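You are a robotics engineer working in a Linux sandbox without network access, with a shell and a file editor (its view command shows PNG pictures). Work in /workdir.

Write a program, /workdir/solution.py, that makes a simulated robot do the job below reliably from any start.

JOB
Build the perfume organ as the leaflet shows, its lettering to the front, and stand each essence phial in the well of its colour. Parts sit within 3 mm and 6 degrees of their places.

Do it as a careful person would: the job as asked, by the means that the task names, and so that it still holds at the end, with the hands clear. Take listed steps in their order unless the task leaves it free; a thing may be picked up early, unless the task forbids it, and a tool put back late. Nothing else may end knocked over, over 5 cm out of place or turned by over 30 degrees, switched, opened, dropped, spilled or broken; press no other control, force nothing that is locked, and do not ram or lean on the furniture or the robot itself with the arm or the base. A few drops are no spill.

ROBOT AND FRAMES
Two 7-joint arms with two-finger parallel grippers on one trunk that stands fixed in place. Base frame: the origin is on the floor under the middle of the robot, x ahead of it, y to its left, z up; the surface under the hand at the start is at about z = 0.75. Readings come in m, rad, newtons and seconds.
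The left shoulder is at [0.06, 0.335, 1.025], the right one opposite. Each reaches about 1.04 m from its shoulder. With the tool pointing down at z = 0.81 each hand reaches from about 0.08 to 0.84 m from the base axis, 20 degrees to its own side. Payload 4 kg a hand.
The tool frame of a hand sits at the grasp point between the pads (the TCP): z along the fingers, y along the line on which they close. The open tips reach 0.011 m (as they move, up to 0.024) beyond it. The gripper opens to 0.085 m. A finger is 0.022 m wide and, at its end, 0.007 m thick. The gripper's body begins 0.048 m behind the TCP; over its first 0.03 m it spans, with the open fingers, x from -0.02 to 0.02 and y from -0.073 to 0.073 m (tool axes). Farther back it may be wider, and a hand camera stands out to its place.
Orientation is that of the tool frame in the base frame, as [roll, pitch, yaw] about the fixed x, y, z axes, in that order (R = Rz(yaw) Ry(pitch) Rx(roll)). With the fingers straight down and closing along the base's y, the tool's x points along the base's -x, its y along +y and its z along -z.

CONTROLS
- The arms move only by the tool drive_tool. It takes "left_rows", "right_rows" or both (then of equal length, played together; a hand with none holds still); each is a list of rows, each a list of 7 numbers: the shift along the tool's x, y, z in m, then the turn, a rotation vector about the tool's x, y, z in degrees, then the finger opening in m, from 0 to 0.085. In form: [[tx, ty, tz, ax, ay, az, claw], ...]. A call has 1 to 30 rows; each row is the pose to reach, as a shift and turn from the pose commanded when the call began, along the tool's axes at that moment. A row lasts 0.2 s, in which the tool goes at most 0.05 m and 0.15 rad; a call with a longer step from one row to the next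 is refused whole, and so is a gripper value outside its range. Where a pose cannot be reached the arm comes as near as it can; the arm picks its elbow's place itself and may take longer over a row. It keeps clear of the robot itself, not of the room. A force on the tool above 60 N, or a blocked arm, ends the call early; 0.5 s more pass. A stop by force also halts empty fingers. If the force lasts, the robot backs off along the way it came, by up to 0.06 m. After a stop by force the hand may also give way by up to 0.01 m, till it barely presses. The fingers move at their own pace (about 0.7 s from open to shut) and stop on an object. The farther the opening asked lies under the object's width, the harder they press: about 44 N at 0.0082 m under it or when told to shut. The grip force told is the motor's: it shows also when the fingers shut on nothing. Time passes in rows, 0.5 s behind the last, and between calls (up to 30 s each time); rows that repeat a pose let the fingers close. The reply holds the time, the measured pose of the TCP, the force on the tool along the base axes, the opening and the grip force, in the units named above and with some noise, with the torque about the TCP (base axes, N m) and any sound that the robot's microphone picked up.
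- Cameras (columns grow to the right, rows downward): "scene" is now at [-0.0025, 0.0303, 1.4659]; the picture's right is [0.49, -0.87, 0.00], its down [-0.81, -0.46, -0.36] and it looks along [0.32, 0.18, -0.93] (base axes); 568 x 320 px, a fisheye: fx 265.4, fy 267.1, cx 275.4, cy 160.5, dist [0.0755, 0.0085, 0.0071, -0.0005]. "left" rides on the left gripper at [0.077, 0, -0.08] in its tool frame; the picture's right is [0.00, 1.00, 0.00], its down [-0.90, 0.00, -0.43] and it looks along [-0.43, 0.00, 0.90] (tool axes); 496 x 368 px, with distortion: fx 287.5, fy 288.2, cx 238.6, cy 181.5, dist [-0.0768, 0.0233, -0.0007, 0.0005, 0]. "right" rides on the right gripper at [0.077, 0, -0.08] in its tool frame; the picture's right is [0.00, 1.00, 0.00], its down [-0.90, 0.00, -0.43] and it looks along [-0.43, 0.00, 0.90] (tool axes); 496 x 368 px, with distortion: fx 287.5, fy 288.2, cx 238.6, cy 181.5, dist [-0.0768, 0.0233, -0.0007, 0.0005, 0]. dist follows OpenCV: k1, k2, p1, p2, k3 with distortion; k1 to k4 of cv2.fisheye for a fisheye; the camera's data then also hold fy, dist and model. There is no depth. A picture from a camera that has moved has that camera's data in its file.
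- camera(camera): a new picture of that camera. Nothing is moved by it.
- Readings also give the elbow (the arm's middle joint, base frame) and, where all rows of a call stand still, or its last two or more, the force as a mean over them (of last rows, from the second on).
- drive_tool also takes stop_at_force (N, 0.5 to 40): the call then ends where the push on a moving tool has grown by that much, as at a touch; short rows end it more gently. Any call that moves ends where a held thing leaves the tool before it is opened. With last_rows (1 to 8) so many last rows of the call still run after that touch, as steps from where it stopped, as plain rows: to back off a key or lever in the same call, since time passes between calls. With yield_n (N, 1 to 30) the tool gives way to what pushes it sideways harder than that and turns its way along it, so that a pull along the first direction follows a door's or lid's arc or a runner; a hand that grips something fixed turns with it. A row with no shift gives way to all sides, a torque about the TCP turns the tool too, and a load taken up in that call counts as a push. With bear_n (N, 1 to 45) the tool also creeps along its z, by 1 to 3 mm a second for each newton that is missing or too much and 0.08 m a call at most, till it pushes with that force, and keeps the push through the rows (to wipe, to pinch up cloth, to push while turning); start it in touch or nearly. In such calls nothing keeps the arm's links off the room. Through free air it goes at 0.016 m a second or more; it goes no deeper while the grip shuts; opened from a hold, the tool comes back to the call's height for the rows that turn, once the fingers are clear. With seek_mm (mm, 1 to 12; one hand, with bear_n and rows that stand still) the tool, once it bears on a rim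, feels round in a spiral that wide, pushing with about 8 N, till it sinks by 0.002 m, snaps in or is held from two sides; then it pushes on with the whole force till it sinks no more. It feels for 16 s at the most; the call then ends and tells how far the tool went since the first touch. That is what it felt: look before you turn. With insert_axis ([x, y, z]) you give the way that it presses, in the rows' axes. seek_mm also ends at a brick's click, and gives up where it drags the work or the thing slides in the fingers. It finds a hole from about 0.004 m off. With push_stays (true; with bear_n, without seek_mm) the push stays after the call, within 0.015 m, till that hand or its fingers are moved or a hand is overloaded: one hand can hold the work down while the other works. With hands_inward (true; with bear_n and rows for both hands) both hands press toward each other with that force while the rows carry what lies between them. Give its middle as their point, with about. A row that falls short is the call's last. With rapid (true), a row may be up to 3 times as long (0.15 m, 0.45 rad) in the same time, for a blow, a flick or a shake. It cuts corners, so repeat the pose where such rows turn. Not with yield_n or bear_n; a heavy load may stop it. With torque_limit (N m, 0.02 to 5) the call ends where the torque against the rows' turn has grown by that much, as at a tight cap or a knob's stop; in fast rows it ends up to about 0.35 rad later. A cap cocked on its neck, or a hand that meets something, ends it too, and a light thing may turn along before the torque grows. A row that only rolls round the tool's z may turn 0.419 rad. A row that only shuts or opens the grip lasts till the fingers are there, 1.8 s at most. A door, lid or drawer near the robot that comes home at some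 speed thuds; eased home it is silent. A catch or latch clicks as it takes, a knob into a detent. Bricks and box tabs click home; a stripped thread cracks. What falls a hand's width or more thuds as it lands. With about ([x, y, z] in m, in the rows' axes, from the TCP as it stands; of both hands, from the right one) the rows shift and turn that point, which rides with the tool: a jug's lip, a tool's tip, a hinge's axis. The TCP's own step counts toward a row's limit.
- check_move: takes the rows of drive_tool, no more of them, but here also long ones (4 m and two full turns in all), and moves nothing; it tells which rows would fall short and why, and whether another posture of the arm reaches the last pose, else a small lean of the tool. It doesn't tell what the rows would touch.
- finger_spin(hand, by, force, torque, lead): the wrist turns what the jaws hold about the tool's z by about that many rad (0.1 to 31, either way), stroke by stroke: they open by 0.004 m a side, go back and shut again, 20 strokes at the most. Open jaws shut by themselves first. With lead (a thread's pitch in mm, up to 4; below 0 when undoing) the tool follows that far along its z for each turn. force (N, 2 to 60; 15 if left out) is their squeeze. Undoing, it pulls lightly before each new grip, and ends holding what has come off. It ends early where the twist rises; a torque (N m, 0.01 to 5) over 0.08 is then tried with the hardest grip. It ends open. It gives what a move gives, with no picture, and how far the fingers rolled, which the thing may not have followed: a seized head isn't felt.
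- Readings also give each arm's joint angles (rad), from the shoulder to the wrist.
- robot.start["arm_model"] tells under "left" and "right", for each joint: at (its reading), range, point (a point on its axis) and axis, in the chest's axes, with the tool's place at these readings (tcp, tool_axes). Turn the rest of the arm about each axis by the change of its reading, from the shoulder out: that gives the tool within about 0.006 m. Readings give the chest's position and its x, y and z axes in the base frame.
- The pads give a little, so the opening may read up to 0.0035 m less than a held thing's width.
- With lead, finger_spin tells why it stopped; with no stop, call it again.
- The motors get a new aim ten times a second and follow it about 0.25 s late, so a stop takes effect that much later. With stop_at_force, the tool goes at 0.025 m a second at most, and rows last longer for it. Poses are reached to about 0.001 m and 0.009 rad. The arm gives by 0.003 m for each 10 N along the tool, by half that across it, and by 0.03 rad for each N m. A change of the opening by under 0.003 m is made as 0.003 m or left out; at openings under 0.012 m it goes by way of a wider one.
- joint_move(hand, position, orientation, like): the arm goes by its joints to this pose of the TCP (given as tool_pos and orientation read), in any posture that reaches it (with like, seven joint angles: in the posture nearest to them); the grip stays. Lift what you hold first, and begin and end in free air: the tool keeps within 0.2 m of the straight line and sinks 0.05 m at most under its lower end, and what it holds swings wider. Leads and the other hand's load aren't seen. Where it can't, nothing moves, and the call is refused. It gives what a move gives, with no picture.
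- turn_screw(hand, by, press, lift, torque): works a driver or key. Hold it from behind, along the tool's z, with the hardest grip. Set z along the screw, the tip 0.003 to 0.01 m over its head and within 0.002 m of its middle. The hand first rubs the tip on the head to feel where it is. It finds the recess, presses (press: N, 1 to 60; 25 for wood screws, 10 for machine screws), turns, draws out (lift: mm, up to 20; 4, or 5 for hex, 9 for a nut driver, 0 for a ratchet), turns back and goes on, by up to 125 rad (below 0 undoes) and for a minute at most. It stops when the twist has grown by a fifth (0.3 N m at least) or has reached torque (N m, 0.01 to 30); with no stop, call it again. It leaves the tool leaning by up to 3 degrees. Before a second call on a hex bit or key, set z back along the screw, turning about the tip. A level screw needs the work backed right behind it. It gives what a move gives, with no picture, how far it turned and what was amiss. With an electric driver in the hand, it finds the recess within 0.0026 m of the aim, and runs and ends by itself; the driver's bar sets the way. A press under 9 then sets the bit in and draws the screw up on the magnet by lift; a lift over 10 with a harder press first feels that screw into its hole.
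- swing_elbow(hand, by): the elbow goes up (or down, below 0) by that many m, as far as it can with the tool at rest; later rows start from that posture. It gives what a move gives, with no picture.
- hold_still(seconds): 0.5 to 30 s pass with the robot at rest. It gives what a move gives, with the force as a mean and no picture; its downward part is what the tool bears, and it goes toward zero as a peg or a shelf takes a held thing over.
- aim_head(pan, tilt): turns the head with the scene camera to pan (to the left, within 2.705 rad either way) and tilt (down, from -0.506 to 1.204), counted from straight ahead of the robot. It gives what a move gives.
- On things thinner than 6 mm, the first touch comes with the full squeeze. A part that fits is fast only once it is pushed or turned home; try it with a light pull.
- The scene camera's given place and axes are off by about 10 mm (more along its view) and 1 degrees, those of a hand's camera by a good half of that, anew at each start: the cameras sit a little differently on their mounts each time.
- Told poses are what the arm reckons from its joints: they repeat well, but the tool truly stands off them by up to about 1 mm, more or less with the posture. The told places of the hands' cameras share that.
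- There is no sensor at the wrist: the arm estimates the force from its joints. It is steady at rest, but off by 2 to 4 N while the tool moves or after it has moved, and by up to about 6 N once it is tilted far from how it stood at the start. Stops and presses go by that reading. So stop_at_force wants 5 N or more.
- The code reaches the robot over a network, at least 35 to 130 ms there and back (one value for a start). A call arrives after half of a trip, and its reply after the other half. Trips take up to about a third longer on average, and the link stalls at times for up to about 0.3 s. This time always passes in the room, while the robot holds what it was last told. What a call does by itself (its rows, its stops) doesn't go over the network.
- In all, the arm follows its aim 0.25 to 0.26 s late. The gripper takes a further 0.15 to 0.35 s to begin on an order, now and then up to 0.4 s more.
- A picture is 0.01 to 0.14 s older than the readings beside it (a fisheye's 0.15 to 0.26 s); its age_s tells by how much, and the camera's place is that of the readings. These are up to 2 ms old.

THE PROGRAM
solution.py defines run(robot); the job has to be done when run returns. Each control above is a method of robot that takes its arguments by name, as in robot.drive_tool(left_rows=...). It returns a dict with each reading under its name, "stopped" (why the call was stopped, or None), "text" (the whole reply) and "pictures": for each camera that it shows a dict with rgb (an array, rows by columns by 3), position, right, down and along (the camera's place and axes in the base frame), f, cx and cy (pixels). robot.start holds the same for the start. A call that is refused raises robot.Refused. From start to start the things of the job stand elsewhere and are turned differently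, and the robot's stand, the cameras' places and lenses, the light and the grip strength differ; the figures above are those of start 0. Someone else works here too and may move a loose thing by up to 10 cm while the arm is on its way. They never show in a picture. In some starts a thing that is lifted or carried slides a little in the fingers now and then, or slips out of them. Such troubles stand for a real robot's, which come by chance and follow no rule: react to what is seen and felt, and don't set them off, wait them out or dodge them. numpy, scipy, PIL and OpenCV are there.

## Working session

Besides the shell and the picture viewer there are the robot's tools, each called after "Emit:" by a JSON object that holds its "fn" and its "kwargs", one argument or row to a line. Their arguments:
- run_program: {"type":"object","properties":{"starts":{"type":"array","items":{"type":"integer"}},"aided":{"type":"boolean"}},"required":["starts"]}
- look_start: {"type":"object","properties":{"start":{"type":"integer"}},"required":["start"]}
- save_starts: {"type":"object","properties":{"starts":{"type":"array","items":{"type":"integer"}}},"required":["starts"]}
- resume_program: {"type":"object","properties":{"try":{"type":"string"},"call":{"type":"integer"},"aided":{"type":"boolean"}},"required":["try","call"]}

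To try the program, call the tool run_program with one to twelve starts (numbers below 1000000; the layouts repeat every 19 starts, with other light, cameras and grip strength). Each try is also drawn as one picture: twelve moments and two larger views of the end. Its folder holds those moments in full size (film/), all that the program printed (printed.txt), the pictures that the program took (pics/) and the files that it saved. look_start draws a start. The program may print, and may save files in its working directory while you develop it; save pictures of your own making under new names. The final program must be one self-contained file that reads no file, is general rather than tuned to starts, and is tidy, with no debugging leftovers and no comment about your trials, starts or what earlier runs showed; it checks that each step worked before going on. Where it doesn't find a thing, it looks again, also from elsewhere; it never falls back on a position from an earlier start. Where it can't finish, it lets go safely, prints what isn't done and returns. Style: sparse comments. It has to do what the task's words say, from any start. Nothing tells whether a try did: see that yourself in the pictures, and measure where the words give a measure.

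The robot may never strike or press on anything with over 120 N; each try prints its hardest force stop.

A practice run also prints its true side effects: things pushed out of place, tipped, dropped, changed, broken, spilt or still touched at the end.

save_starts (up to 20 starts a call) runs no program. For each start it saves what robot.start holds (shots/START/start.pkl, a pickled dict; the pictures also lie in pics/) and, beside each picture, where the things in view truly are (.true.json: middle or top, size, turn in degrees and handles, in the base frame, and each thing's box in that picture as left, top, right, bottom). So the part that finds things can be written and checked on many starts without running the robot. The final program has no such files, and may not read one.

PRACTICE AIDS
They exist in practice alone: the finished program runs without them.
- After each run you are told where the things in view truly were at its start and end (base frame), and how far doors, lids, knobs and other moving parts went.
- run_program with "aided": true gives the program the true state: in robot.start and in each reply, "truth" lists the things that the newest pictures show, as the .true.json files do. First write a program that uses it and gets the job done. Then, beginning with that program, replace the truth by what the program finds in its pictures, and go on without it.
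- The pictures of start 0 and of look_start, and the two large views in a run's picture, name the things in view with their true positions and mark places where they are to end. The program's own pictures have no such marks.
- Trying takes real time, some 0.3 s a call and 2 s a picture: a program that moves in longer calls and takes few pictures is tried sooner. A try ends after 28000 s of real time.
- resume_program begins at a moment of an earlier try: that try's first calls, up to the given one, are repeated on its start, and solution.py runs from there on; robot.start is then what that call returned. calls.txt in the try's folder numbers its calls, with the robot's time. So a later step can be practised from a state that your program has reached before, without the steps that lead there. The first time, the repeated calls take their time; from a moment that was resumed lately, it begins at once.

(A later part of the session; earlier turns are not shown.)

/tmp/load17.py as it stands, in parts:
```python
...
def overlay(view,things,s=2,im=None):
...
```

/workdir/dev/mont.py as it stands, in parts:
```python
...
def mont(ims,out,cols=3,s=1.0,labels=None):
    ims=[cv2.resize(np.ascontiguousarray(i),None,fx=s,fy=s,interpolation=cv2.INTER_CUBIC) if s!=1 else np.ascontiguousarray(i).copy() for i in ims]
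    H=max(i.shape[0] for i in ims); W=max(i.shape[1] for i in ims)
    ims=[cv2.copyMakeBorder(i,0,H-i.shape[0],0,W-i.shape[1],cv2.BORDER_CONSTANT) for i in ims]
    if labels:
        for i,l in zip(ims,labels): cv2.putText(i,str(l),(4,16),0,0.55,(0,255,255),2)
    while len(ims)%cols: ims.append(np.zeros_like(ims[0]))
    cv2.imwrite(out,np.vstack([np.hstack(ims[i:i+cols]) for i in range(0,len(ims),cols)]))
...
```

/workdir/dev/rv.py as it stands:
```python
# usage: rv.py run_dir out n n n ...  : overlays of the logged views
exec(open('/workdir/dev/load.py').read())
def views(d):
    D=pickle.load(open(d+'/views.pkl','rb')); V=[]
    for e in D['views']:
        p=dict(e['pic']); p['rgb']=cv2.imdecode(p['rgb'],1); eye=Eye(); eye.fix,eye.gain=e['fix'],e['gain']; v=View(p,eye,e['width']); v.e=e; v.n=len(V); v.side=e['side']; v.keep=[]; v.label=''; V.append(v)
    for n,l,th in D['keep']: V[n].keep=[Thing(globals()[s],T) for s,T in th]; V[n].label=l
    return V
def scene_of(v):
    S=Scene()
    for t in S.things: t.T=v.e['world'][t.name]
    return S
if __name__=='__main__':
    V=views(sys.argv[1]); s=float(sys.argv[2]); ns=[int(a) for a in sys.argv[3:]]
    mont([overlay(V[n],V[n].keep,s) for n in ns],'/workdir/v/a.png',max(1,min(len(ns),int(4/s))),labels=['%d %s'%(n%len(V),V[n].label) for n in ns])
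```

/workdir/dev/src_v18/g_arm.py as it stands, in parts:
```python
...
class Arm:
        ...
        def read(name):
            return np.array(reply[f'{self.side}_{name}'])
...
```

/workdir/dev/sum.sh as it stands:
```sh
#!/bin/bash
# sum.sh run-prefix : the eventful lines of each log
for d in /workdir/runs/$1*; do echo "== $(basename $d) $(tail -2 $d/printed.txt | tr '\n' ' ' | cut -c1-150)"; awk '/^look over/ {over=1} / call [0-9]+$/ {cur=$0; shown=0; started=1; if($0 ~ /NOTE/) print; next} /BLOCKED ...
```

Emit:
{"fn": "run_program", "kwargs": {
  "starts": [73,75,91,97,99,101]
}}

```text
start 73: the program ran to its end; ended at 934 s after 519 calls; force stops 0; side effects: none; picture: runs/036_start73/film.png
truly, at the start (base frame, m): organ base middle [0.388, 0.05, 0.77], turned -90.0 degrees; stepped cheek middle [0.476, -0.268, 0.845], turned -180.0 degrees; stepped cheek middle [0.528, -0.268, 0.845], turned -180.0 degrees; green tier middle [0.379, 0.34, 0.767], turned -90.0 degrees; brown essence phial middle [0.361, -0.322, 0.788], turned -69.0 degrees; black essence phial middle [0.303, -0.263, 0.788], turned -134.0 degrees; teal essence phial middle [0.419, -0.204, 0.788], turned -43.0 degrees; grey essence phial middle [0.361, -0.145, 0.788], turned -108.0 degrees; pink tier middle [0.455, 0.34, 0.767], turned -90.0 degrees; red essence phial middle [0.303, -0.145, 0.788], turned -160.0 degrees; purple essence phial middle [0.419, -0.322, 0.788], turned -17.0 degrees; pink essence phial middle [0.361, -0.217, 0.788], turned 102.0 degrees; blue essence phial middle [0.303, -0.322, 0.788], turned -121.0 degrees; cream tier middle [0.303, 0.34, 0.767], turned -90.0 degrees; yellow essence phial middle [0.419, -0.263, 0.788],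 turned -30.0 degrees; green essence phial middle [0.361, -0.263, 0.788], turned -82.0 degrees
truly, at the end (base frame, m): organ base middle [0.388, 0.05, 0.77], turned -90.0 degrees; stepped cheek middle [0.409, -0.062, 0.859], turned -90.0 degrees; stepped cheek middle [0.409, 0.163, 0.859], turned -90.0 degrees; green tier middle [0.379, 0.34, 0.767], turned -90.0 degrees; brown essence phial middle [0.361, -0.322, 0.788], turned -69.0 degrees; black essence phial middle [0.303, -0.263, 0.788], turned -134.0 degrees; teal essence phial middle [0.419, -0.204, 0.788], turned -43.0 degrees; grey essence phial middle [0.361, -0.145, 0.788], turned -108.0 degrees; pink tier middle [0.455, 0.34, 0.767], turned -90.0 degrees; red essence phial middle [0.303, -0.145, 0.788], turned -160.0 degrees; purple essence phial middle [0.419, -0.322, 0.788], turned -17.0 degrees; pink essence phial middle [0.361, -0.217, 0.788], turned 102.0 degrees; blue essence phial middle [0.303, -0.322, 0.788], turned -121.0 degrees; cream tier middle [0.448, 0.051, 0.865], turned -90.0 degrees; yellow essence phial middle [0.449, 0.126, 0.89], turned 120.0 degrees; green essence phial middle [0.448, 0.075, 0.89], turned 38.0 degrees
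the green tier is not where it was
the green tier is not where it was
the green tier is not where it was
the green tier is not where it was
the green tier is not where it was
the green tier is not where it was
the pink tier is not where it was
the pink tier is not where it was
the pink tier is not where it was
the pink tier is not where it was
the pink tier is not where it was
the pink tier is not where it was
Not in place: green tier, pink tier, red phial, purple phial, pink phial, blue phial, brown phial, black phial, teal phial, grey phial
calls 519 sim 933.5 pics 196 real 816

start 75: the program ran to its end; ended at 1267 s after 694 calls; force stops 0; side effects: none; picture: runs/036_start75/film.png
truly, at the start (base frame, m): organ base middle [0.355, 0.049, 0.77], turned -89.0 degrees; stepped cheek middle [0.447, -0.268, 0.845], turned -179.0 degrees; stepped cheek middle [0.499, -0.267, 0.845], turned -179.0 degrees; green tier middle [0.343, 0.339, 0.767], turned -89.0 degrees; brown essence phial middle [0.333, -0.323, 0.788], turned -68.0 degrees; black essence phial middle [0.274, -0.265, 0.788], turned -133.0 degrees; teal essence phial middle [0.389, -0.204, 0.788], turned -42.0 degrees; grey essence phial middle [0.316, -0.144, 0.788], turned -166.0 degrees; pink tier middle [0.419, 0.34, 0.767], turned -89.0 degrees; red essence phial middle [0.273, -0.147, 0.788], turned -159.0 degrees; purple essence phial middle [0.382, -0.331, 0.788], turned 33.0 degrees; pink essence phial middle [0.331, -0.205, 0.788], turned -94.0 degrees; blue essence phial middle [0.275, -0.324, 0.788], turned -120.0 degrees; cream tier middle [0.267, 0.338, 0.767], turned -89.0 degrees; yellow essence phial middle [0.39, -0.263, 0.788], turned -29.0 degrees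; green essence phial middle [0.332, -0.264, 0.788], turned -81.0 degrees
truly, at the end (base frame, m): organ base middle [0.355, 0.049, 0.77], turned -89.0 degrees; stepped cheek middle [0.375, 0.162, 0.859], turned -89.0 degrees; stepped cheek middle [0.378, -0.062, 0.859], turned -89.0 degrees; green tier middle [0.32, 0.049, 0.801], turned -89.0 degrees; brown essence phial middle [0.32, 0.123, 0.826], turned 83.0 degrees; black essence phial middle [0.32, 0.074, 0.826], turned -104.0 degrees; teal essence phial middle [0.32, 0.024, 0.826], turned 114.0 degrees; grey essence phial middle [0.321, -0.026, 0.826], turned 57.0 degrees; pink tier middle [0.368, 0.049, 0.833], turned -89.0 degrees; red essence phial middle [0.367, 0.125, 0.858], turned 43.0 degrees; purple essence phial middle [0.367, 0.075, 0.858], turned -176.0 degrees; pink essence phial middle [0.369, 0.025, 0.858], turned 48.0 degrees; blue essence phial middle [0.37, -0.026, 0.858], turned 121.0 degrees; cream tier middle [0.416, 0.05, 0.865], turned -89.0 degrees; yellow essence phial middle [0.414, 0.124, 0.89], turned 92.0 degrees; green essence phial middle [0.415, 0.075, 0.89], turned 72.0 degrees
the green tier slipped out of the fingers
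the left cheek needs a look from all sides
the black phial slipped out of the fingers
The perfume organ is built and filled.
calls 694 sim 1266.8 pics 215 real 1045

start 91: the program ran to its end; ended at 917 s after 493 calls; force stops 0; side effects: none; picture: runs/036_start91/film.png
truly, at the start (base frame, m): organ base middle [0.538, 0.05, 0.77], turned -90.0 degrees; stepped cheek middle [0.626, -0.268, 0.845], turned -180.0 degrees; stepped cheek middle [0.678, -0.268, 0.845], turned -180.0 degrees; green tier middle [0.529, 0.34, 0.767], turned -90.0 degrees; brown essence phial middle [0.511, -0.322, 0.788], turned -69.0 degrees; black essence phial middle [0.453, -0.263, 0.788], turned -134.0 degrees; teal essence phial middle [0.569, -0.204, 0.788], turned -43.0 degrees; grey essence phial middle [0.511, -0.145, 0.788], turned -108.0 degrees; pink tier middle [0.605, 0.34, 0.767], turned -90.0 degrees; red essence phial middle [0.453, -0.145, 0.788], turned -160.0 degrees; purple essence phial middle [0.569, -0.322, 0.788], turned -17.0 degrees; pink essence phial middle [0.511, -0.204, 0.788], turned -95.0 degrees; blue essence phial middle [0.453, -0.322, 0.788], turned -121.0 degrees; cream tier middle [0.453, 0.34, 0.767], turned -90.0 degrees; yellow essence phial middle [0.569, -0.263, 0.788], turned -30.0 degrees; green essence phial middle [0.504, -0.277, 0.788], turned 171.0 degrees
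truly, at the end (base frame, m): organ base middle [0.538, 0.05, 0.77], turned -90.0 degrees; stepped cheek middle [0.559, 0.163, 0.859], turned -90.0 degrees; stepped cheek middle [0.56, -0.062, 0.859], turned -90.0 degrees; green tier middle [0.502, 0.05, 0.801], turned -90.0 degrees; brown essence phial middle [0.502, 0.125, 0.826], turned -100.0 degrees; black essence phial middle [0.503, 0.074, 0.826], turned 16.0 degrees; teal essence phial middle [0.502, 0.025, 0.826], turned 102.0 degrees; grey essence phial middle [0.502, -0.025, 0.826], turned 22.0 degrees; pink tier middle [0.55, 0.05, 0.833], turned -90.0 degrees; red essence phial middle [0.55, 0.124, 0.858], turned 60.0 degrees; purple essence phial middle [0.55, 0.076, 0.858], turned -46.0 degrees; pink essence phial middle [0.55, 0.026, 0.858], turned -124.0 degrees; blue essence phial middle [0.551, -0.025, 0.858], turned 29.0 degrees; cream tier middle [0.598, 0.05, 0.865], turned -90.0 degrees; yellow essence phial middle [0.598, 0.125, 0.89], turned -89.0 degrees; green essence phial middle [0.597, 0.075, 0.89], turned -128.0 degrees
The perfume organ is built and filled.
calls 493 sim 917.3 pics 148 real 805

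start 97: the program ran to its end; ended at 978 s after 525 calls; force stops 0; side effects: none; picture: runs/036_start97/film.png
truly, at the start (base frame, m): organ base middle [0.388, 0.052, 0.77], turned -89.0 degrees; stepped cheek middle [0.482, -0.264, 0.845], turned -179.0 degrees; stepped cheek middle [0.534, -0.263, 0.845], turned -179.0 degrees; green tier middle [0.373, 0.342, 0.767], turned -89.0 degrees; brown essence phial middle [0.371, -0.33, 0.788], turned 118.0 degrees; black essence phial middle [0.309, -0.262, 0.788], turned -133.0 degrees; teal essence phial middle [0.424, -0.201, 0.788], turned -42.0 degrees; grey essence phial middle [0.374, -0.141, 0.788], turned -133.0 degrees; pink tier middle [0.449, 0.344, 0.767], turned -89.0 degrees; red essence phial middle [0.307, -0.144, 0.788], turned -159.0 degrees; purple essence phial middle [0.427, -0.319, 0.788], turned -16.0 degrees; pink essence phial middle [0.366, -0.202, 0.788], turned -94.0 degrees; blue essence phial middle [0.311, -0.321, 0.788], turned -120.0 degrees; cream tier middle [0.237, 0.344, 0.765], turned 84.0 degrees; yellow essence phial middle [0.425, -0.26, 0.788], turned -29.0 degrees; green essence phial middle [0.367, -0.261, 0.788], turned -81.0 degrees
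truly, at the end (base frame, m): organ base middle [0.388, 0.052, 0.77], turned -89.0 degrees; stepped cheek middle [0.406, 0.165, 0.859], turned -89.0 degrees; stepped cheek middle [0.412, -0.059, 0.859], turned -89.0 degrees; green tier middle [0.352, 0.052, 0.801], turned -89.0 degrees; brown essence phial middle [0.35, 0.127, 0.826], turned -120.0 degrees; black essence phial middle [0.351, 0.077, 0.826], turned 19.0 degrees; teal essence phial middle [0.354, 0.027, 0.826], turned 79.0 degrees; grey essence phial middle [0.353, -0.023, 0.826], turned 78.0 degrees; pink tier middle [0.4, 0.053, 0.833], turned -88.0 degrees; red essence phial middle [0.398, 0.128, 0.858], turned 49.0 degrees; purple essence phial middle [0.399, 0.079, 0.858], turned 106.0 degrees; pink essence phial middle [0.401, 0.029, 0.858], turned 54.0 degrees; blue essence phial middle [0.402, -0.022, 0.858], turned 32.0 degrees; cream tier middle [0.448, 0.054, 0.865], turned -88.0 degrees; yellow essence phial middle [0.446, 0.13, 0.89], turned 121.0 degrees; green essence phial middle [0.447, 0.079, 0.89], turned 74.0 degrees
the red phial slipped out of the fingers
The perfume organ is built and filled.
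calls 525 sim 977.6 pics 157 real 845

start 99: the program ran to its end; ended at 1028 s after 547 calls; force stops 0; side effects: none; picture: runs/036_start99/film.png
truly, at the start (base frame, m): organ base middle [0.371, 0.049, 0.77], turned -88.0 degrees; stepped cheek middle [0.47, -0.265, 0.845], turned -178.0 degrees; stepped cheek middle [0.522, -0.263, 0.845], turned -178.0 degrees; green tier middle [0.351, 0.339, 0.767], turned -88.0 degrees; brown essence phial middle [0.357, -0.323, 0.788], turned -67.0 degrees; black essence phial middle [0.297, -0.266, 0.788], turned -132.0 degrees; teal essence phial middle [0.411, -0.203, 0.788], turned -41.0 degrees; grey essence phial middle [0.351, -0.146, 0.788], turned -106.0 degrees; pink tier middle [0.427, 0.342, 0.767], turned -88.0 degrees; red essence phial middle [0.293, -0.149, 0.788], turned -158.0 degrees; purple essence phial middle [0.415, -0.321, 0.788], turned -15.0 degrees; pink essence phial middle [0.353, -0.205, 0.788], turned -93.0 degrees; blue essence phial middle [0.299, -0.325, 0.788], turned -119.0 degrees; cream tier middle [0.275, 0.336, 0.767], turned -88.0 degrees; yellow essence phial middle [0.427, -0.25, 0.788], turned 33.0 degrees; green essence phial middle [0.355, -0.264, 0.788], turned -80.0 degrees
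truly, at the end (base frame, m): organ base middle [0.371, 0.049, 0.77], turned -88.0 degrees; stepped cheek middle [0.396, -0.062, 0.859], turned -88.0 degrees; stepped cheek middle [0.388, 0.162, 0.859], turned -88.0 degrees; green tier middle [0.335, 0.048, 0.801], turned -88.0 degrees; brown essence phial middle [0.333, 0.124, 0.826], turned 85.0 degrees; black essence phial middle [0.334, 0.073, 0.826], turned 25.0 degrees; teal essence phial middle [0.336, 0.024, 0.826], turned 118.0 degrees; grey essence phial middle [0.338, -0.028, 0.826], turned 106.0 degrees; pink tier middle [0.383, 0.049, 0.833], turned -88.0 degrees; red essence phial middle [0.381, 0.124, 0.858], turned 75.0 degrees; purple essence phial middle [0.382, 0.075, 0.858], turned 107.0 degrees; pink essence phial middle [0.383, 0.025, 0.858], turned 50.0 degrees; blue essence phial middle [0.386, -0.026, 0.858], turned 155.0 degrees; cream tier middle [0.431, 0.051, 0.865], turned -88.0 degrees; yellow essence phial middle [0.429, 0.126, 0.89], turned 125.0 degrees; green essence phial middle [0.429, 0.076, 0.89], turned 77.0 degrees
the fingers meet something at the crest
The perfume organ is built and filled.
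calls 547 sim 1028.2 pics 166 real 940

start 101: the program ran to its end; ended at 804 s after 470 calls; force stops 0; side effects: none; picture: runs/036_start101/film.png
truly, at the start (base frame, m): organ base middle [0.467, 0.02, 0.77], turned -176.0 degrees; stepped cheek middle [0.576, -0.318, 0.845], turned -180.0 degrees; stepped cheek middle [0.628, -0.318, 0.845], turned -180.0 degrees; green tier middle [0.48, 0.325, 0.767], turned -95.0 degrees; brown essence phial middle [0.461, -0.372, 0.788], turned -69.0 degrees; black essence phial middle [0.392, -0.297, 0.788], turned -2.0 degrees; teal essence phial middle [0.519, -0.254, 0.788], turned -43.0 degrees; grey essence phial middle [0.461, -0.195, 0.788], turned -108.0 degrees; pink tier middle [0.555, 0.29, 0.767], turned -90.0 degrees; red essence phial middle [0.403, -0.195, 0.788], turned -160.0 degrees; purple essence phial middle [0.519, -0.372, 0.788], turned -17.0 degrees; pink essence phial middle [0.461, -0.254, 0.788], turned -95.0 degrees; blue essence phial middle [0.406, -0.39, 0.788], turned 65.0 degrees; cream tier middle [0.403, 0.29, 0.767], turned -90.0 degrees; yellow essence phial middle [0.519, -0.313, 0.788], turned -30.0 degrees; green essence phial middle [0.461, -0.313, 0.788], turned -82.0 degrees
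truly, at the end (base frame, m): organ base middle [0.467, 0.02, 0.77], turned -176.0 degrees; stepped cheek middle [0.357, -0.009, 0.859], turned -176.0 degrees; stepped cheek middle [0.581, 0.007, 0.859], turned -176.0 degrees; green tier middle [0.465, 0.057, 0.801], turned -176.0 degrees; brown essence phial middle [0.54, 0.063, 0.826], turned -35.0 degrees; black essence phial middle [0.491, 0.059, 0.826], turned 31.0 degrees; teal essence phial middle [0.44, 0.055, 0.826], turned -4.0 degrees; grey essence phial middle [0.391, 0.052, 0.826], turned -70.0 degrees; pink tier middle [0.468, 0.008, 0.833], turned -176.0 degrees; red essence phial middle [0.543, 0.014, 0.858], turned -102.0 degrees; purple essence phial middle [0.494, 0.011, 0.858], turned 17.0 degrees; pink essence phial middle [0.443, 0.007, 0.858], turned -61.0 degrees; blue essence phial middle [0.393, 0.003, 0.858], turned 70.0 degrees; cream tier middle [0.472, -0.039, 0.865], turned -176.0 degrees; yellow essence phial middle [0.546, -0.034, 0.89], turned 34.0 degrees; green essence phial middle [0.497, -0.037, 0.89], turned -17.0 degrees
the white phial needs a look from all sides
The perfume organ is built and filled.
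calls 470 sim 804.2 pics 154 real 785
```

```bash
cd /workdir; grep -n "^cal" runs/036_start73/log.txt; awk '/^green tier/ {p=1} p' runs/036_start73/log.txt | head -16 | cut -c1-150;  awk '/^pink tier/ {p=1} p' runs/036_start73/log.txt | head -8 | cut -c1-150; awk '/^cream tier/ {p=1} p' runs/036_start73/log.txt | head -8 | cut -c1-150; dev/sum.sh 036_start75 140 30; dev/sum.sh 036_start9 140 20; dev/sum.sh 036_start101 140 20
```

```text
24:cal left 12 [  7.2   1.3 -13.8  -6.1  -2.4  13.5] [388.7  49.5 757. ] -89.97348438397051
25:cal right 12 [ -2.3   1.   -9.8  -0.9 -15.3   7.2] [388.2  49.4 758.7] -89.98422723851718
green tier left 1.3 call 105
  confirm green tier [40] 0.99 0.98 221 hue 0.2 [-0.5  0.4  1.  -0.6 -0.1  1.1]
    nb pink tier 40 1.00 135
    nb cream tier 40 1.00 141
  confirm green tier [41] 0.95 0.91 165 hue 0.2 [-0.1 -0.   0.2 -0.5  0.  -0.6]
   refit | 0.00 0.00 0 [0. 0. 0. 0. 0. 0.] | 0.00 0.00 0 [0. 0. 0. 0. 0. 0.]
  confirm green tier [42] 0.00 0.00 0 hue 15.0 [0. 0. 0. 0. 0. 0.]
TROUBLE 115 ('the green tier is not where it was',) None
  confirm base [43, 44, 45, 46, 47, 48] 0.80 0.72 809 hue 0.0 [ 0.3  0.7 -0.1  3.1 -1.4  1.3]
  confirm left cheek [43, 44, 45, 46, 47, 48] 0.75 0.69 508 hue 0.2 [ 0.2 -0.1 -0.2 -2.8 -1.9 -2.7]
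  confirm pink tier [43, 44, 45, 46, 47, 48] 1.00 1.00 1289 hue 0.1 [-0.5 -0.1  1.2 -0.1 -1.2  0.8]
  confirm cream tier [43, 44, 45, 46, 47, 48] 1.00 1.00 1214 hue 0.1 [-0.4 -0.   1.  -0.5  0.8  0.6]
  confirm crest [43, 44, 45, 46, 47, 48] 0.79 0.77 986 hue 0.3 [-0.7 -0.1  1.4  1.9 -1.1  1.5]
   refit | 0.13 0.13 194 [-2.3  2.9 -0.4 -0.1 -0.8 -3.8] | 0.21 0.12 146 [   2.1    1.5    7.2   13.  -124.6    3.9]
   refit | 0.09 0.11 154 [  1.7  -0.9  -0.5   0.2  -1.  -17.1] | 0.17 0.13 134 [  3.1  -3.4  -1.2 -17.1 -87.  -11.8]
   refit | 0.14 0.11 56 [ 0.6 -1.5  0.1  0.1  0.1 -1. ] | 0.17 0.22 34 [  1.1   1.9   4.6 -13.3  33.7  -2. ]
pink tier left 3.2 call 232
  confirm pink tier [94] 1.00 1.00 221 hue 0.1 [ 0.2  0.2 -0.4 -1.4  0.   0.3]
    nb green tier 94 1.00 148
    nb cream tier 94 1.00 158
    nb crest 94 0.80 105
  confirm pink tier [95] 1.00 1.00 173 hue 0.2 [-0.1  0.1  0.2 -0.2 -0.1 -0.6]
   refit | 0.00 0.00 0 [0. 0. 0. 0. 0. 0.] | 0.00 0.00 0 [0. 0. 0. 0. 0. 0.]
  confirm pink tier [96] 0.00 0.00 0 hue 0.2 [0. 0. 0. 0. 0. 0.]
cream tier left 2.1 call 360
  confirm cream tier [148] 1.00 1.00 217 hue 0.3 [-0.  -0.2  0.1 -0.6 -0.3  0.4]
  confirm cream tier [149] 0.99 0.98 148 hue 0.4 [ 0.1  0.2  0.2 -0.1 -0.2  0. ]
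  confirm cream tier [150] 1.00 1.00 71 hue 0.1 [-0.  -0.  -0.2  0.5 -0.1  0.1]
 grip 44.1 [2.3 1.  2.5]
   refit | 0.22 0.12 65 [-0.2  0.3  1.1  0.  -3.3  0.1] | 0.48 0.38 50 [   0.8   -0.6   -1.4   -0.1 -132.1   -0.1]
 hand 151 0.22 0.12 65 [ 0.  -0.3 -1.1  0.1  3.3 -0.1]
 seat 0.94 177 [-0.5 -0.3  0.7  0.1  0.2 -3.5]
== 036_start75 The perfume organ is built and filled. calls 694 sim 1266.8 pics 215 real 1045 
right cheek right 2.0 call 98
 SLID 37 0.93 0.82 94 [ 1.2 -0.1  7.9 -0.4  4.8  0.2]
green tier left 1.3 call 117
TROUBLE 129 ('the green tier slipped out of the fingers',) None
  found green tier 0.99 hue 0.3 lean 0 [342.7 339.4 758.1]
 sweep for base None
  found left cheek 0.77 hue 0.1 lean 0 [377.7 -62.3 771.7]
 sweep for base [0.4 0.  0.8]
  found base 0.73 hue 0.0 lean 0 [355.3  49.1 758.2]
  found right cheek 0.68 hue 0.1 lean 2 [371.2 161.2 776.4]
left cheek NOTE aside left [376.3  49.4 772.2] call 181
left cheek left 2.4 call 218
TROUBLE 237 ('the left cheek needs a look from all sides',) None
green tier left 1.3 call 272
 BLOCKED [-0.2  0.3  5.6  3.5 10.   4.7] [ 1.6 -0.3  2.1] stopped in row 13 
black phial left 2.3 call 550
TROUBLE 562 ('the black phial slipped out of the fingers',) None
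  found black phial 0.77 hue 0.1 lean 0 [ 266.1 -275.2  759.1]
== 036_start91 The perfume organ is built and filled. calls 493 sim 917.3 pics 148 real 805 
right cheek right 2.7 call 90
 SLID 37 0.75 0.78 95 [ 1.7 -0.2  3.2  0.5 -1.5 -1.7]
== 036_start97 The perfume organ is built and filled. calls 525 sim 977.6 pics 157 real 845 
red phial left 1.6 call 281
  SOUND 291 ['heard: thud']
TROUBLE 292 ('the red phial slipped out of the fingers',) None
  found red phial 0.90 hue 0.2 lean 0 [ 311.4 -138.   759.3]
== 036_start99 The perfume organ is built and filled. calls 547 sim 1028.2 pics 166 real 940 

 sweep for right cheek [ 0.5 -0.3  0.8]
right cheek right 2.0 call 105
 BLOCKED [-0.3  1.   8.6  0.8 -3.3 -3.6] [-0.2 -0.3  1. ] stopped in row 6 (
 SEEK [ 0.4  0.   0.3  0.8 -5.3 -2.1] [ 1.9 -0.8  1. ] stopped in row 3 (right hand): it sank and bears again, or i
crest left 2.5 right 1.3 call 188
TROUBLE 196 ('the fingers meet something at the crest',) None
crest left 8.8 right 1.0 call 212
 SLID 75 0.79 0.95 111 [ -1.9  -0.6   0.6 -23.6  -1.3  -0.3]
 SLID 79 0.94 0.70 76 [ 0.1 -0.1  7.   1.4  7.7  1.4]
green phial right 2.1 call 272
 SLID 91 0.89 0.65 86 [ 0.6 -0.1  1.9  0.2 -0.   0. ]
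 SLID 92 0.94 0.76 86 [-1.7  0.   2.3  0.7 12.1  0. ]
== 036_start101 The perfume organ is built and filled. calls 470 sim 804.2 pics 154 real 785 
right cheek right 1.5 call 94
 BLOCKED [  0.6  -0.7   6.7 -10.8  -3.7   0. ] [-0.1 -0.2 -0.6] stopped in row 10 
 SEEK [ 0.5 -0.2  0.8 -7.9  5.3 12.8] [ 1.8 -1.8  7.1] None
green tier left 1.7 call 114
 SLID 43 0.99 0.98 139 [  1.1  -0.    3.7   0.  -10.5  -0.5]
white phial right 1.5 call 231
TROUBLE 250 ('the white phial needs a look from all sides',) None
```

```bash
cd /workdir; awk '/^right cheek right/ {p=1} p' runs/036_start75/log.txt | head -90 | grep -v "phial" | awk '!s[$0]++' | cut -c1-165 | head -62
```

```text
right cheek right 2.0 call 98
  confirm right cheek [34] 0.90 0.89 168 hue 0.0 [ 0.7 -1.4  0.   0.3 -0.2  4.2]
    nb strip pot 34 0.87 60
  confirm right cheek [35] 0.86 0.68 152 hue 0.5 [ 0.1  0.   0.2 -0.2  0.5 -0.6]
  confirm right cheek [36] 0.88 0.86 90 hue 0.6 [ 0.   0.4  0.4 -0.   1.8  2.7]
 grip 10.0 [-1.3 -1.8  0.9]
   refit | 0.69 0.71 94 [ 0.  -1.8 -1.9  1.1 -0.3  0.1] | 0.93 0.82 94 [ 0.1  0.1 -7.9 -4.8  0.4 -0.1]
 SLID 37 0.93 0.82 94 [ 1.2 -0.1  7.9 -0.4  4.8  0.2]
 seat 0.93 27 [ 0.4  0.1  0.2  0.1 -0.1  0.9]
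 hand 38 0.92 0.82 94 [ 0.   0.  -0.1 -0.7  0.5  0.9]
 seat 0.99 25 [ 0.7  0.   0.   0.  -0.   0.5]
 in [ 0.6 -0.4 -0.6 -3.7 -0.1 -2.5] [ 0.1 -0.9  3.8] None
  confirm right cheek [39] 0.93 0.71 186 hue 0.0 [-0.3  0.1 -0.1 -0.5  0.6 -4.2]
green tier left 1.3 call 117
  confirm green tier [40] 1.00 0.99 219 hue 0.3 [ 0.1 -0.  -0.6 -1.1  0.2  3.2]
  confirm green tier [41] 0.96 0.93 165 hue 0.3 [ 0.2 -0.1  0.3 -0.7 -0.1 -0.2]
  confirm green tier [42] 0.97 0.96 131 hue 0.5 [ 0.2  0.1  0.2 -0.3  0.1 -0.7]
 grip 43.9 [ 0.1 -1.9  1.3]
TROUBLE 129 ('the green tier slipped out of the fingers',) None
   refit | 0.40 0.31 868 [-1.3 -2.4  0.4 -6.1 11.  -4.6] | 0.59 0.56 850 [ -1.1  -5.6   3.6 -55.4  13.4   2.4]
  confirm base [43, 44, 45, 46, 47, 48] 0.40 0.31 868 hue 0.0 [-2.5  1.3  0.4 10.9  6.3 -4.7]
  confirm pink tier [43, 44, 45, 46, 47, 48] 1.00 1.00 1346 hue 0.1 [ 0.  -0.  -0.6  1.6 -0.6  4.1]
  confirm cream tier [43, 44, 45, 46, 47, 48] 1.00 0.99 1264 hue 0.2 [ 0.1 -0.1 -0.9  1.4  1.9  0.3]
  confirm crest [43, 44, 45, 46, 47, 48] 0.82 0.79 934 hue 0.3 [-0.7 -0.2  0.5  1.6  1.2  5.5]
  found green tier 0.99 hue 0.3 lean 0 [342.7 339.4 758.1]
 sweep for base None
  confirm green tier [49, 50, 51, 52, 53, 54, 55, 56, 57, 58, 59, 60] 0.99 0.98 1198 hue 0.3 [-0.2  0.   0.7 -1.   0.5 -0.8]
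  confirm pink tier [49, 50, 51, 52, 53, 54, 55, 56, 57, 58, 59, 60] 0.98 0.98 1134 hue 0.2 [-0.2  0.   0.5 -2.5 -0.2 -1.2]
  confirm cream tier [49, 50, 51, 52, 53, 54, 55, 56, 57, 58, 59, 60] 1.00 1.00 1007 hue 0.5 [ 0.   0.   1.1 -0.1  0.2 -0.4]
  confirm crest [49, 50, 51, 52, 53, 54, 55, 56, 57, 58, 59, 60] 0.79 0.77 852 hue 0.1 [ 0.4  0.3 -0.4 -4.4  4.6 -4.9]
  confirm strip pot [49, 50, 51, 52, 53, 54, 55, 56, 57, 58, 59, 60] 0.90 0.88 220 hue 1.2 [ 0.7 -0.1 -0.5 -0.8 -0.4 -0. ]
  found left cheek 0.77 hue 0.1 lean 0 [377.7 -62.3 771.7]
 sweep for base [0.4 0.  0.8]
  confirm left cheek [61, 62, 63, 64, 65, 66] 0.81 0.75 787 hue 0.7 [ 0.4  0.3  0.6  3.  -0.9  5.9]
  found base 0.73 hue 0.0 lean 0 [355.3  49.1 758.2]
   refit | 0.68 0.52 983 [  0.1  -3.4   4.3 -40.7  -2.4  -4.2] | 0.74 0.69 989 [  0.   -4.9   4.9 -57.1   0.9  -1.7]
   refit | 0.00 0.00 0 [0. 0. 0. 0. 0. 0.] | 0.49 0.37 248 [-1.6  1.2  1.  29.7 24.3 -9.7]
  found right cheek 0.68 hue 0.1 lean 2 [371.2 161.2 776.4]
left cheek NOTE aside left [376.3  49.4 772.2] call 181
  confirm left cheek [67] 0.97 0.97 155 hue 0.1 [-0.5 -0.3 -0.1 -0.4  1.1 -7.2]
  confirm left cheek [68] 0.95 0.94 146 hue 0.1 [ 0.1 -0.2 -0.6  0.7  1.7  0.3]
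  confirm left cheek [69] 0.89 0.89 136 hue 0.3 [0.5 0.  0.1 0.9 1.4 1.4]
 grip 10.0 [ 2.3 -3.   1.8]
 hand 70 0.86 0.87 91 [-0.2 -0.2  0.3  0.1  0.3 -0.6]
  confirm left cheek [71] 0.85 0.82 164 hue 0.1 [ 0.3 -0.4 -0.3  0.4  1.   4.2]
right cheek left 2.4 call 199
  confirm right cheek [72] 0.91 0.70 155 hue 0.1 [-0.   0.2 -0.4  0.5  1.7 -2.2]
    nb left cheek 72 0.71 165
    nb pink tier 72 1.00 172
  confirm right cheek [73] 0.91 0.64 152 hue 0.0 [-0.1 -0.2 -0.6  1.1  1.7  0.9]
  confirm right cheek [74] 0.86 0.60 138 hue 0.8 [0.2 0.2 0.3 2.1 1.8 0.1]
 grip 10.0 [ 0.7 -1.6  0.4]
 hand 75 0.81 0.78 90 [ 0.7 -0.2  1.3 -0.1  1.6 -0. ]
 seat 1.00 13 [-0.1 -0.1 -0.1 -0.   0.  -0.8]
 hand 76 0.83 0.81 89 [-0.1  0.1  0.3 -0.2  2.9  0.1]
 seat 0.99 26 [-0.   0.3 -0.   0.  -0.   0.3]
 in [-0.2 -0.3  1.  -0.8  4.8 -2.3] [-0.5 -0.9  2.1] stopped in row 16 
  confirm right cheek [77] 0.99 0.93 158 hue 0.1 [-0.4  0.5 -0.2  0.2  1.8 -4. ]
left cheek left 2.4 call 218
  confirm left cheek [78] 0.86 0.84 153 hue 0.2 [-0.2  0.3 -0.   0.4  1.2 -1.2]
  confirm left cheek [79] 0.80 0.79 149 hue 0.1 [ 0.1 -0.1  0.  -0.2  0.8  1.6]
  confirm left cheek [80] 0.81 0.80 136 hue 0.3 [ 0.3 -0.1  0.1 -0.3  0.5 -0.8]
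```

```bash
cd /workdir; awk '/^left cheek left 2.4 call 218/ {p=1} p' runs/036_start75/log.txt | head -22 | grep -v "phial" | cut -c1-165;  grep -m3 -A12 "^left cheek" runs/036_start75/log.txt | head -14 | cut -c1-150; python3 - <<'E'
exec(open('/workdir/dev/rv.py').read().split("if __name__")[0])
V=views('runs/036_start75'); S=scene_of(V[43])
ims=[overlay(V[n],V[n].keep,1) for n in (31,32,33,39)]+[overlay(V[n],[S.parts[0],S.parts[1]],1) for n in (47,48,61,64,72,81,82,83)]
mont(ims,'v/a.png',4,labels=[str(n) for n in (31,32,33,39,47,48,61,64,72,81,82,83)])
E
```

```text
left cheek left 2.4 call 218
  confirm left cheek [78] 0.86 0.84 153 hue 0.2 [-0.2  0.3 -0.   0.4  1.2 -1.2]
  confirm left cheek [79] 0.80 0.79 149 hue 0.1 [ 0.1 -0.1  0.  -0.2  0.8  1.6]
  confirm left cheek [80] 0.81 0.80 136 hue 0.3 [ 0.3 -0.1  0.1 -0.3  0.5 -0.8]
 grip 10.0 [ 1.1 -0.6  1.3]
 hand 81 0.89 0.90 91 [-0.2 -0.2  0.6 -0.2  0.3  0.1]
 seat 1.00 20 [ 0.  -0.4 -0.   0.   0.  -0.1]
 hand 82 0.88 0.82 91 [-0.1  0.   0.5  0.   0.5 -0.1]
 seat 1.00 12 [-0.   0.3 -0.  -0.  -0.   0.2]
 in [ 0.3  3.9  0.7 11.5  5.8  2.6] [-0.4 -1.1  0.6] stopped in row 16 
  confirm left cheek [83] 0.82 0.51 157 hue 0.2 [ 3.2 -0.2  0.4  0.6  0.6  0.9]
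TROUBLE 237 ('the left cheek needs a look from all sides',) None
   refit | 0.66 0.60 2420 [-0.3 -0.3 -0.3 -3.9  2.9 -1.8] | 0.66 0.61 2424 [-0.3 -0.3 -0.3 -0.7  4.5 -0.4]
  confirm base [84, 85, 86, 87, 88, 89] 0.66 0.60 2420 hue 0.0 [-0.3  0.3 -0.3  2.8  3.9 -1.8]
   refit | 0.59 0.45 1030 [  0.1   0.9   3.2 -19.3  -0.    2.2] | 0.74 0.72 1017 [  0.4  -0.7   3.7 -45.7  -3.    3.8]
  confirm left cheek [84, 85, 86, 87, 88, 89] 0.59 0.45 1030 hue 0.0 [ 0.9 -0.1  3.2 -0.3 19.3  2.3]
  confirm right cheek [84, 85, 86, 87, 88, 89] 0.86 0.80 457 hue 0.8 [ 0.3 -0.6  0.  -0.8 -1.9  4.4]
  confirm green tier [84, 85, 86, 87, 88, 89] 0.99 0.99 987 hue 0.3 [-0.3  0.1 -0.5  1.8  0.3  1.6]
  confirm pink tier [84, 85, 86, 87, 88, 89] 1.00 1.00 969 hue 0.1 [-0.3  0.1 -0.4  1.4 -0.   1.8]
  confirm cream tier [84, 85, 86, 87, 88, 89] 1.00 1.00 762 hue 0.2 [-0.5 -0.  -0.9  0.2  0.8  1.2]
left cheek right 2.4 call 249
  confirm left cheek [90] 0.87 0.51 168 hue 0.0 [ 1.3 -0.2 -0.1  0.1  1.3  3.6]
left cheek right 2.3 call 77
  confirm left cheek [28] 0.89 0.88 168 hue 0.2 [ 0.7 -1.3  0.2  0.4  0.9  1.3]
    nb right cheek 28 0.82 156
    nb yellow phial 28 0.93 84
    nb purple phial 28 0.92 86
    nb strip pot 28 0.80 60
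  confirm left cheek [29] 0.88 0.87 154 hue 0.2 [-0.2 -0.1  0.2 -0.1  0.8  0.4]
  confirm left cheek [30] 0.88 0.87 92 hue 0.6 [ 0.1  0.   0.4 -0.   1.2  4.3]
 grip 10.0 [ 0.  -1.6  0.2]
 hand 31 0.91 0.90 90 [ 0.2 -0.1  0.3  0.  -0.3 -0.1]
 seat 1.00 16 [ 0.  -0.5 -0.  -0.  -0.   0.5]
 hand 32 0.96 0.95 90 [ 0.   0.  -0.1 -0.3  0.7  0.6]
 seat 0.96 16 [-0.   0.  -0.  -0.  -0.   0.5]
--
```

View /workdir/v/a.png

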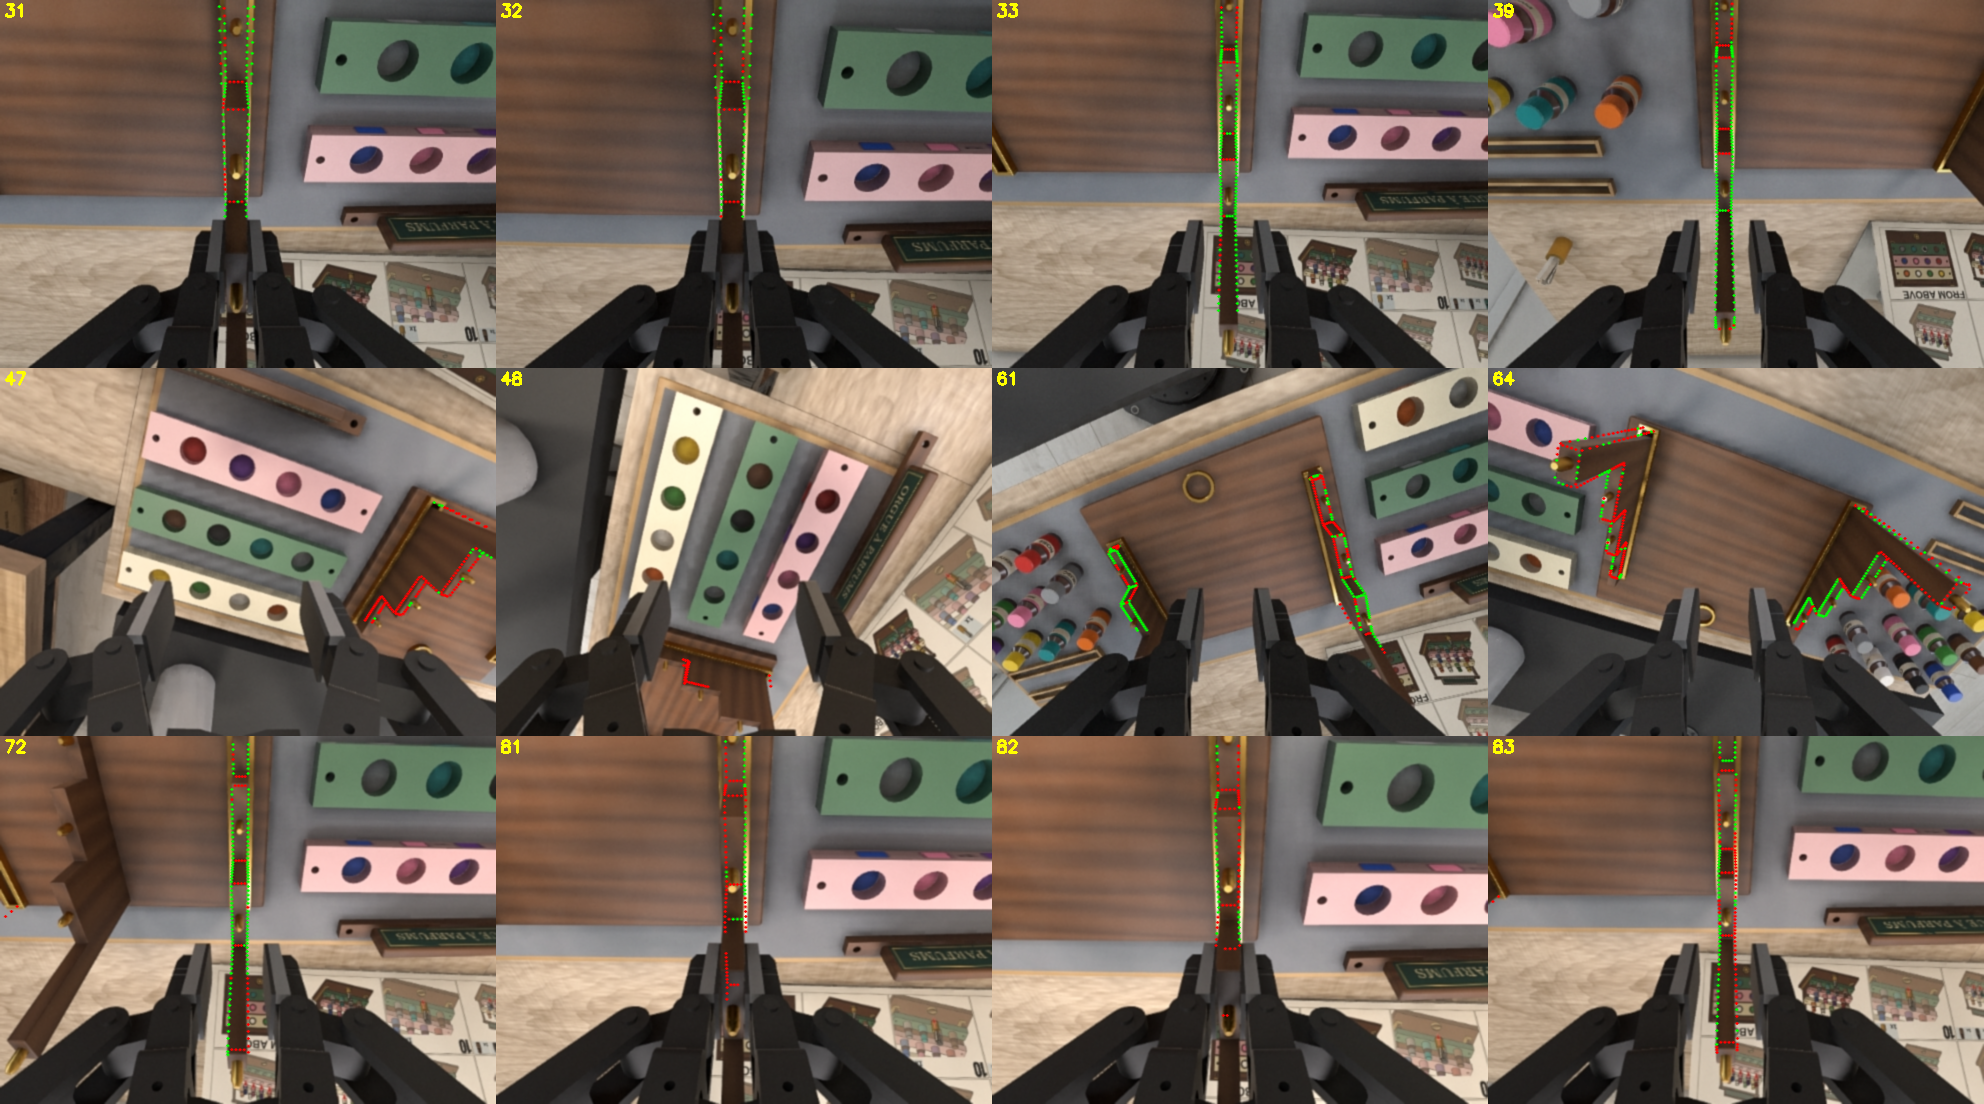

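```bash
cd /workdir; grep -m1 -A17 "^left cheek" runs/036_start75/log.txt | tail -4 | cut -c1-150; for r in 022 023 035 036; do for d in runs/${r}_start*; do awk -v d=${d:5} '/ call [0-9]+$/ {c=($2=="cheek"); w=$1" "$3} c && /^ (in|BLOCKED|SEEK)/ {print d, w, substr($0,1,78)}' $d/log.txt; done; done | grep -v "035_start75" | sed 's/_start/ /; s/  */ /g' | cut -c1-100
```

```text
  confirm left cheek [33] 0.88 0.58 172 hue 0.2 [ 1.   0.4  0.7  0.2 -0.  -2.3]
right cheek right 2.0 call 98
  confirm right cheek [34] 0.90 0.89 168 hue 0.0 [ 0.7 -1.4  0.   0.3 -0.2  4.2]
    nb yellow phial 34 0.90 84
022 27 left right in [ 0.3 0. 0.7 -2.9 -1.7 0.9] [2.4 0.8 3.9] None
022 27 right right in [-0.5 0.3 1.1 -2.9 2.8 -2.5] [ 0.8 -0.3 3.9] None
022 28 left right BLOCKED [-0.2 -0.8 7.7 -6.7 0.1 -3.2] [0. 1.2 0.4] stopped in row 11 
022 28 left right SEEK [ -0.4 2.9 2.3 -13.7 1.3 -13.9] [ 1.2 -0.3 6.6] None
022 28 left left in [ 0.3 -0. 1.3 -1.7 -0.7 0.9] [-0.9 -0.3 0.8] stopped in row 16 
022 28 right right BLOCKED [ 0.2 1.1 5.4 -4.1 0.5 -1. ] [0.4 0.8 0.6] stopped in row 13 
022 28 right right SEEK [ -0.3 1.5 0.9 -18.1 1.8 -25. ] [-5.5 3.2 7.4] None
022 29 left left BLOCKED [-0. 0.6 7.1 -2.3 0.7 1.2] [0.6 1.6 0.8] stopped in row 10 
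022 29 left left SEEK [ 0.6 1.6 1. -6.3 5.1 13.8] [1.1 3.1 5. ] None
022 29 right right in [-0.5 0.2 0.7 -1.7 6.2 0.1] [ 0.3 0.8 -0.2] stopped in row 16 
022 31 left left BLOCKED [-0.2 1. 6. -4.4 -0.8 -6.8] [0. 0.9 1.3] stopped in row 10 
022 31 left left SEEK [ -0.4 1.5 0.9 -27.4 -4.4 -13.1] [-0.5 -2.7 0.8] stopped in row 3 
022 31 right right in [-0.4 -0.2 1.1 -1.3 2.3 -1.9] [4.4 0.5 0.1] stopped in row 15 
023 57 left right in [-0.2 0.1 0.8 -5.4 4.3 4. ] [ 2.4 -0.2 3.7] None
023 57 right right in [ 0.1 0.4 0.7 -4. -0.7 -1.6] [2. 0.9 0.4] stopped in row 17 
023 58 left right BLOCKED [ 0.4 -0.5 7.5 -4.5 -3.6 -2.7] [ 0. -1.4 -1.3] stopped in row 10 
023 58 left right SEEK [ 0.7 1.4 1.9 -11.6 4.3 9.9] [ 1.1 -2.1 3. ] None
023 58 right right in [ 0.1 0.5 0.6 0.7 -2. -2. ] [ 0.9 -0.1 -0.5] stopped in row 15 
023 59 left right BLOCKED [ 0.1 1.3 4.2 -2.9 -2.6 -1.1] [ 2.6 -0.4 0.2] stopped in row 13 
023 59 left right SEEK [ 0.1 3.1 0.8 -4.9 0.2 24.5] [-7.7 -0.2 5. ] None
023 59 right right BLOCKED [-0. 0.8 7.3 4.7 -2.1 1.8] [0.1 0.6 0.9] stopped in row 9 (
023 59 right right SEEK [ 0.2 1.7 -0.5 1.7 -5. 11.1] [-1.3 0.5 0.9] stopped in row 3 (right
023 60 left right in [ 0. -0.1 1.1 1.8 2.8 1.7] [-1.1 0. 1.4] stopped in row 17 
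023 60 right right in [-0.2 0.7 -1.2 8.2 0. -3.3] [-0.7 -1.1 2.8] None
023 62 left right in [ 0.2 -0.2 1. -0.3 -3.4 2.4] [0.2 2.8 4.5] stopped in row 16 
023 62 right right in [ 0.3 0.2 0.8 -2.2 -6.8 -7. ] [0.5 0. 4.3] stopped in row 16 
023 68 left right in [-0.2 -0. 0.6 -1.4 -0.2 2.3] [ 1.3 -1.7 4.7] None
023 68 right right in [ 0. 0.4 0.7 -2.6 1.1 -1.8] [ 1.1 -0.9 1.2] stopped in row 16 
035 70 left right in [-0.1 0.4 1.2 -4.7 5.4 -1.9] [-0.7 0. 3.3] None
035 70 right right BLOCKED [ 0.5 0.4 8.2 5.8 -2. 1.1] [-1.4 -1. -0.9] stopped in row 8 (
035 70 right right SEEK [ 0.2 0. 0.9 -3.2 18.7 -1.6] [-0.7 0.6 -0.4] stopped in row 3 (right
035 71 left right in [ 0.2 -0. 0.5 2.2 -0.6 -3.3] [0.2 1.6 3.9] None
035 71 right right in [-0.3 0.1 1.5 -5.3 7. -2.2] [0.4 1.7 6.4] None
035 72 left right in [-0.3 -0.4 0.4 -2.9 3. 4.3] [ 2.9 -0.8 7.6] None
035 72 right right in [ 0.6 -0.6 1.2 -6.4 -6.7 2.6] [-0.5 2.6 3.8] stopped in row 14 
035 74 left right in [-0.1 -0. 1. -1.3 -1.4 -1.6] [-0.1 -0.8 5.9] None
035 74 right right in [ 0.2 -0. 1.5 0.7 0.1 2.2] [-0.2 1. 2. ] stopped in row 13 
036 101 left right in [-0.3 -0.5 1.1 -3.4 3.1 -2. ] [0.1 0.8 2.3] stopped in row 17 
036 101 right right BLOCKED [ 0.6 -0.7 6.7 -10.8 -3.7 0. ] [-0.1 -0.2 -0.6] stopped in row
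036 101 right right SEEK [ 0.5 -0.2 0.8 -7.9 5.3 12.8] [ 1.8 -1.8 7.1] None
036 73 left right in [ 0.3 0.1 1. -2.3 -0.1 2.4] [-1. 0.7 1.3] stopped in row 16 
036 73 right right in [-0.2 0.2 1.3 -3.5 2.2 -2.5] [-1.5 -0.5 1.3] stopped in row 16 
036 75 left right in [-0.2 -0.5 3.2 -0.1 -0.8 -1.6] [-0.2 0.3 1.2] stopped in row 15 
036 75 right right in [ 0.6 -0.4 -0.6 -3.7 -0.1 -2.5] [ 0.1 -0.9 3.8] None
036 75 right left in [-0.2 -0.3 1. -0.8 4.8 -2.3] [-0.5 -0.9 2.1] stopped in row 16 
036 75 left left in [ 0.3 3.9 0.7 11.5 5.8 2.6] [-0.4 -1.1 0.6] stopped in row 16 
036 75 left right in [-0.3 0.1 2.6 -3.3 4.5 -4.2] [-1. 0.3 2.1] stopped in row 15 
036 91 left right in [-0.7 -0.3 0.4 -1.2 2.1 -0.5] [-0.4 -1.2 5.4] None
036 91 right right in [ 0.4 -0.2 1.3 1.6 -2.5 1.6] [1.6 0.2 2.2] stopped in row 15 
036 97 left right in [-0.2 -0.4 0.5 -4.4 3.2 1.5] [1.2 0.1 0.9] stopped in row 17 
036 97 right right in [-0.3 0.3 0.7 -0.3 -1.7 -1.5] [ 1.3 -1.1 0.2] stopped in row 16 
036 99 left right in [-0.1 0.2 -0.2 1. -3.5 1.6] [ 0.6 -2.6 6. ] None
036 99 right right BLOCKED [-0.3 1. 8.6 0.8 -3.3 -3.6] [-0.2 -0.3 1. ] stopped in row 6 (
036 99 right right SEEK [ 0.4 0. 0.3 0.8 -5.3 -2.1] [ 1.9 -0.8 1. ] stopped in row 3 (right
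```

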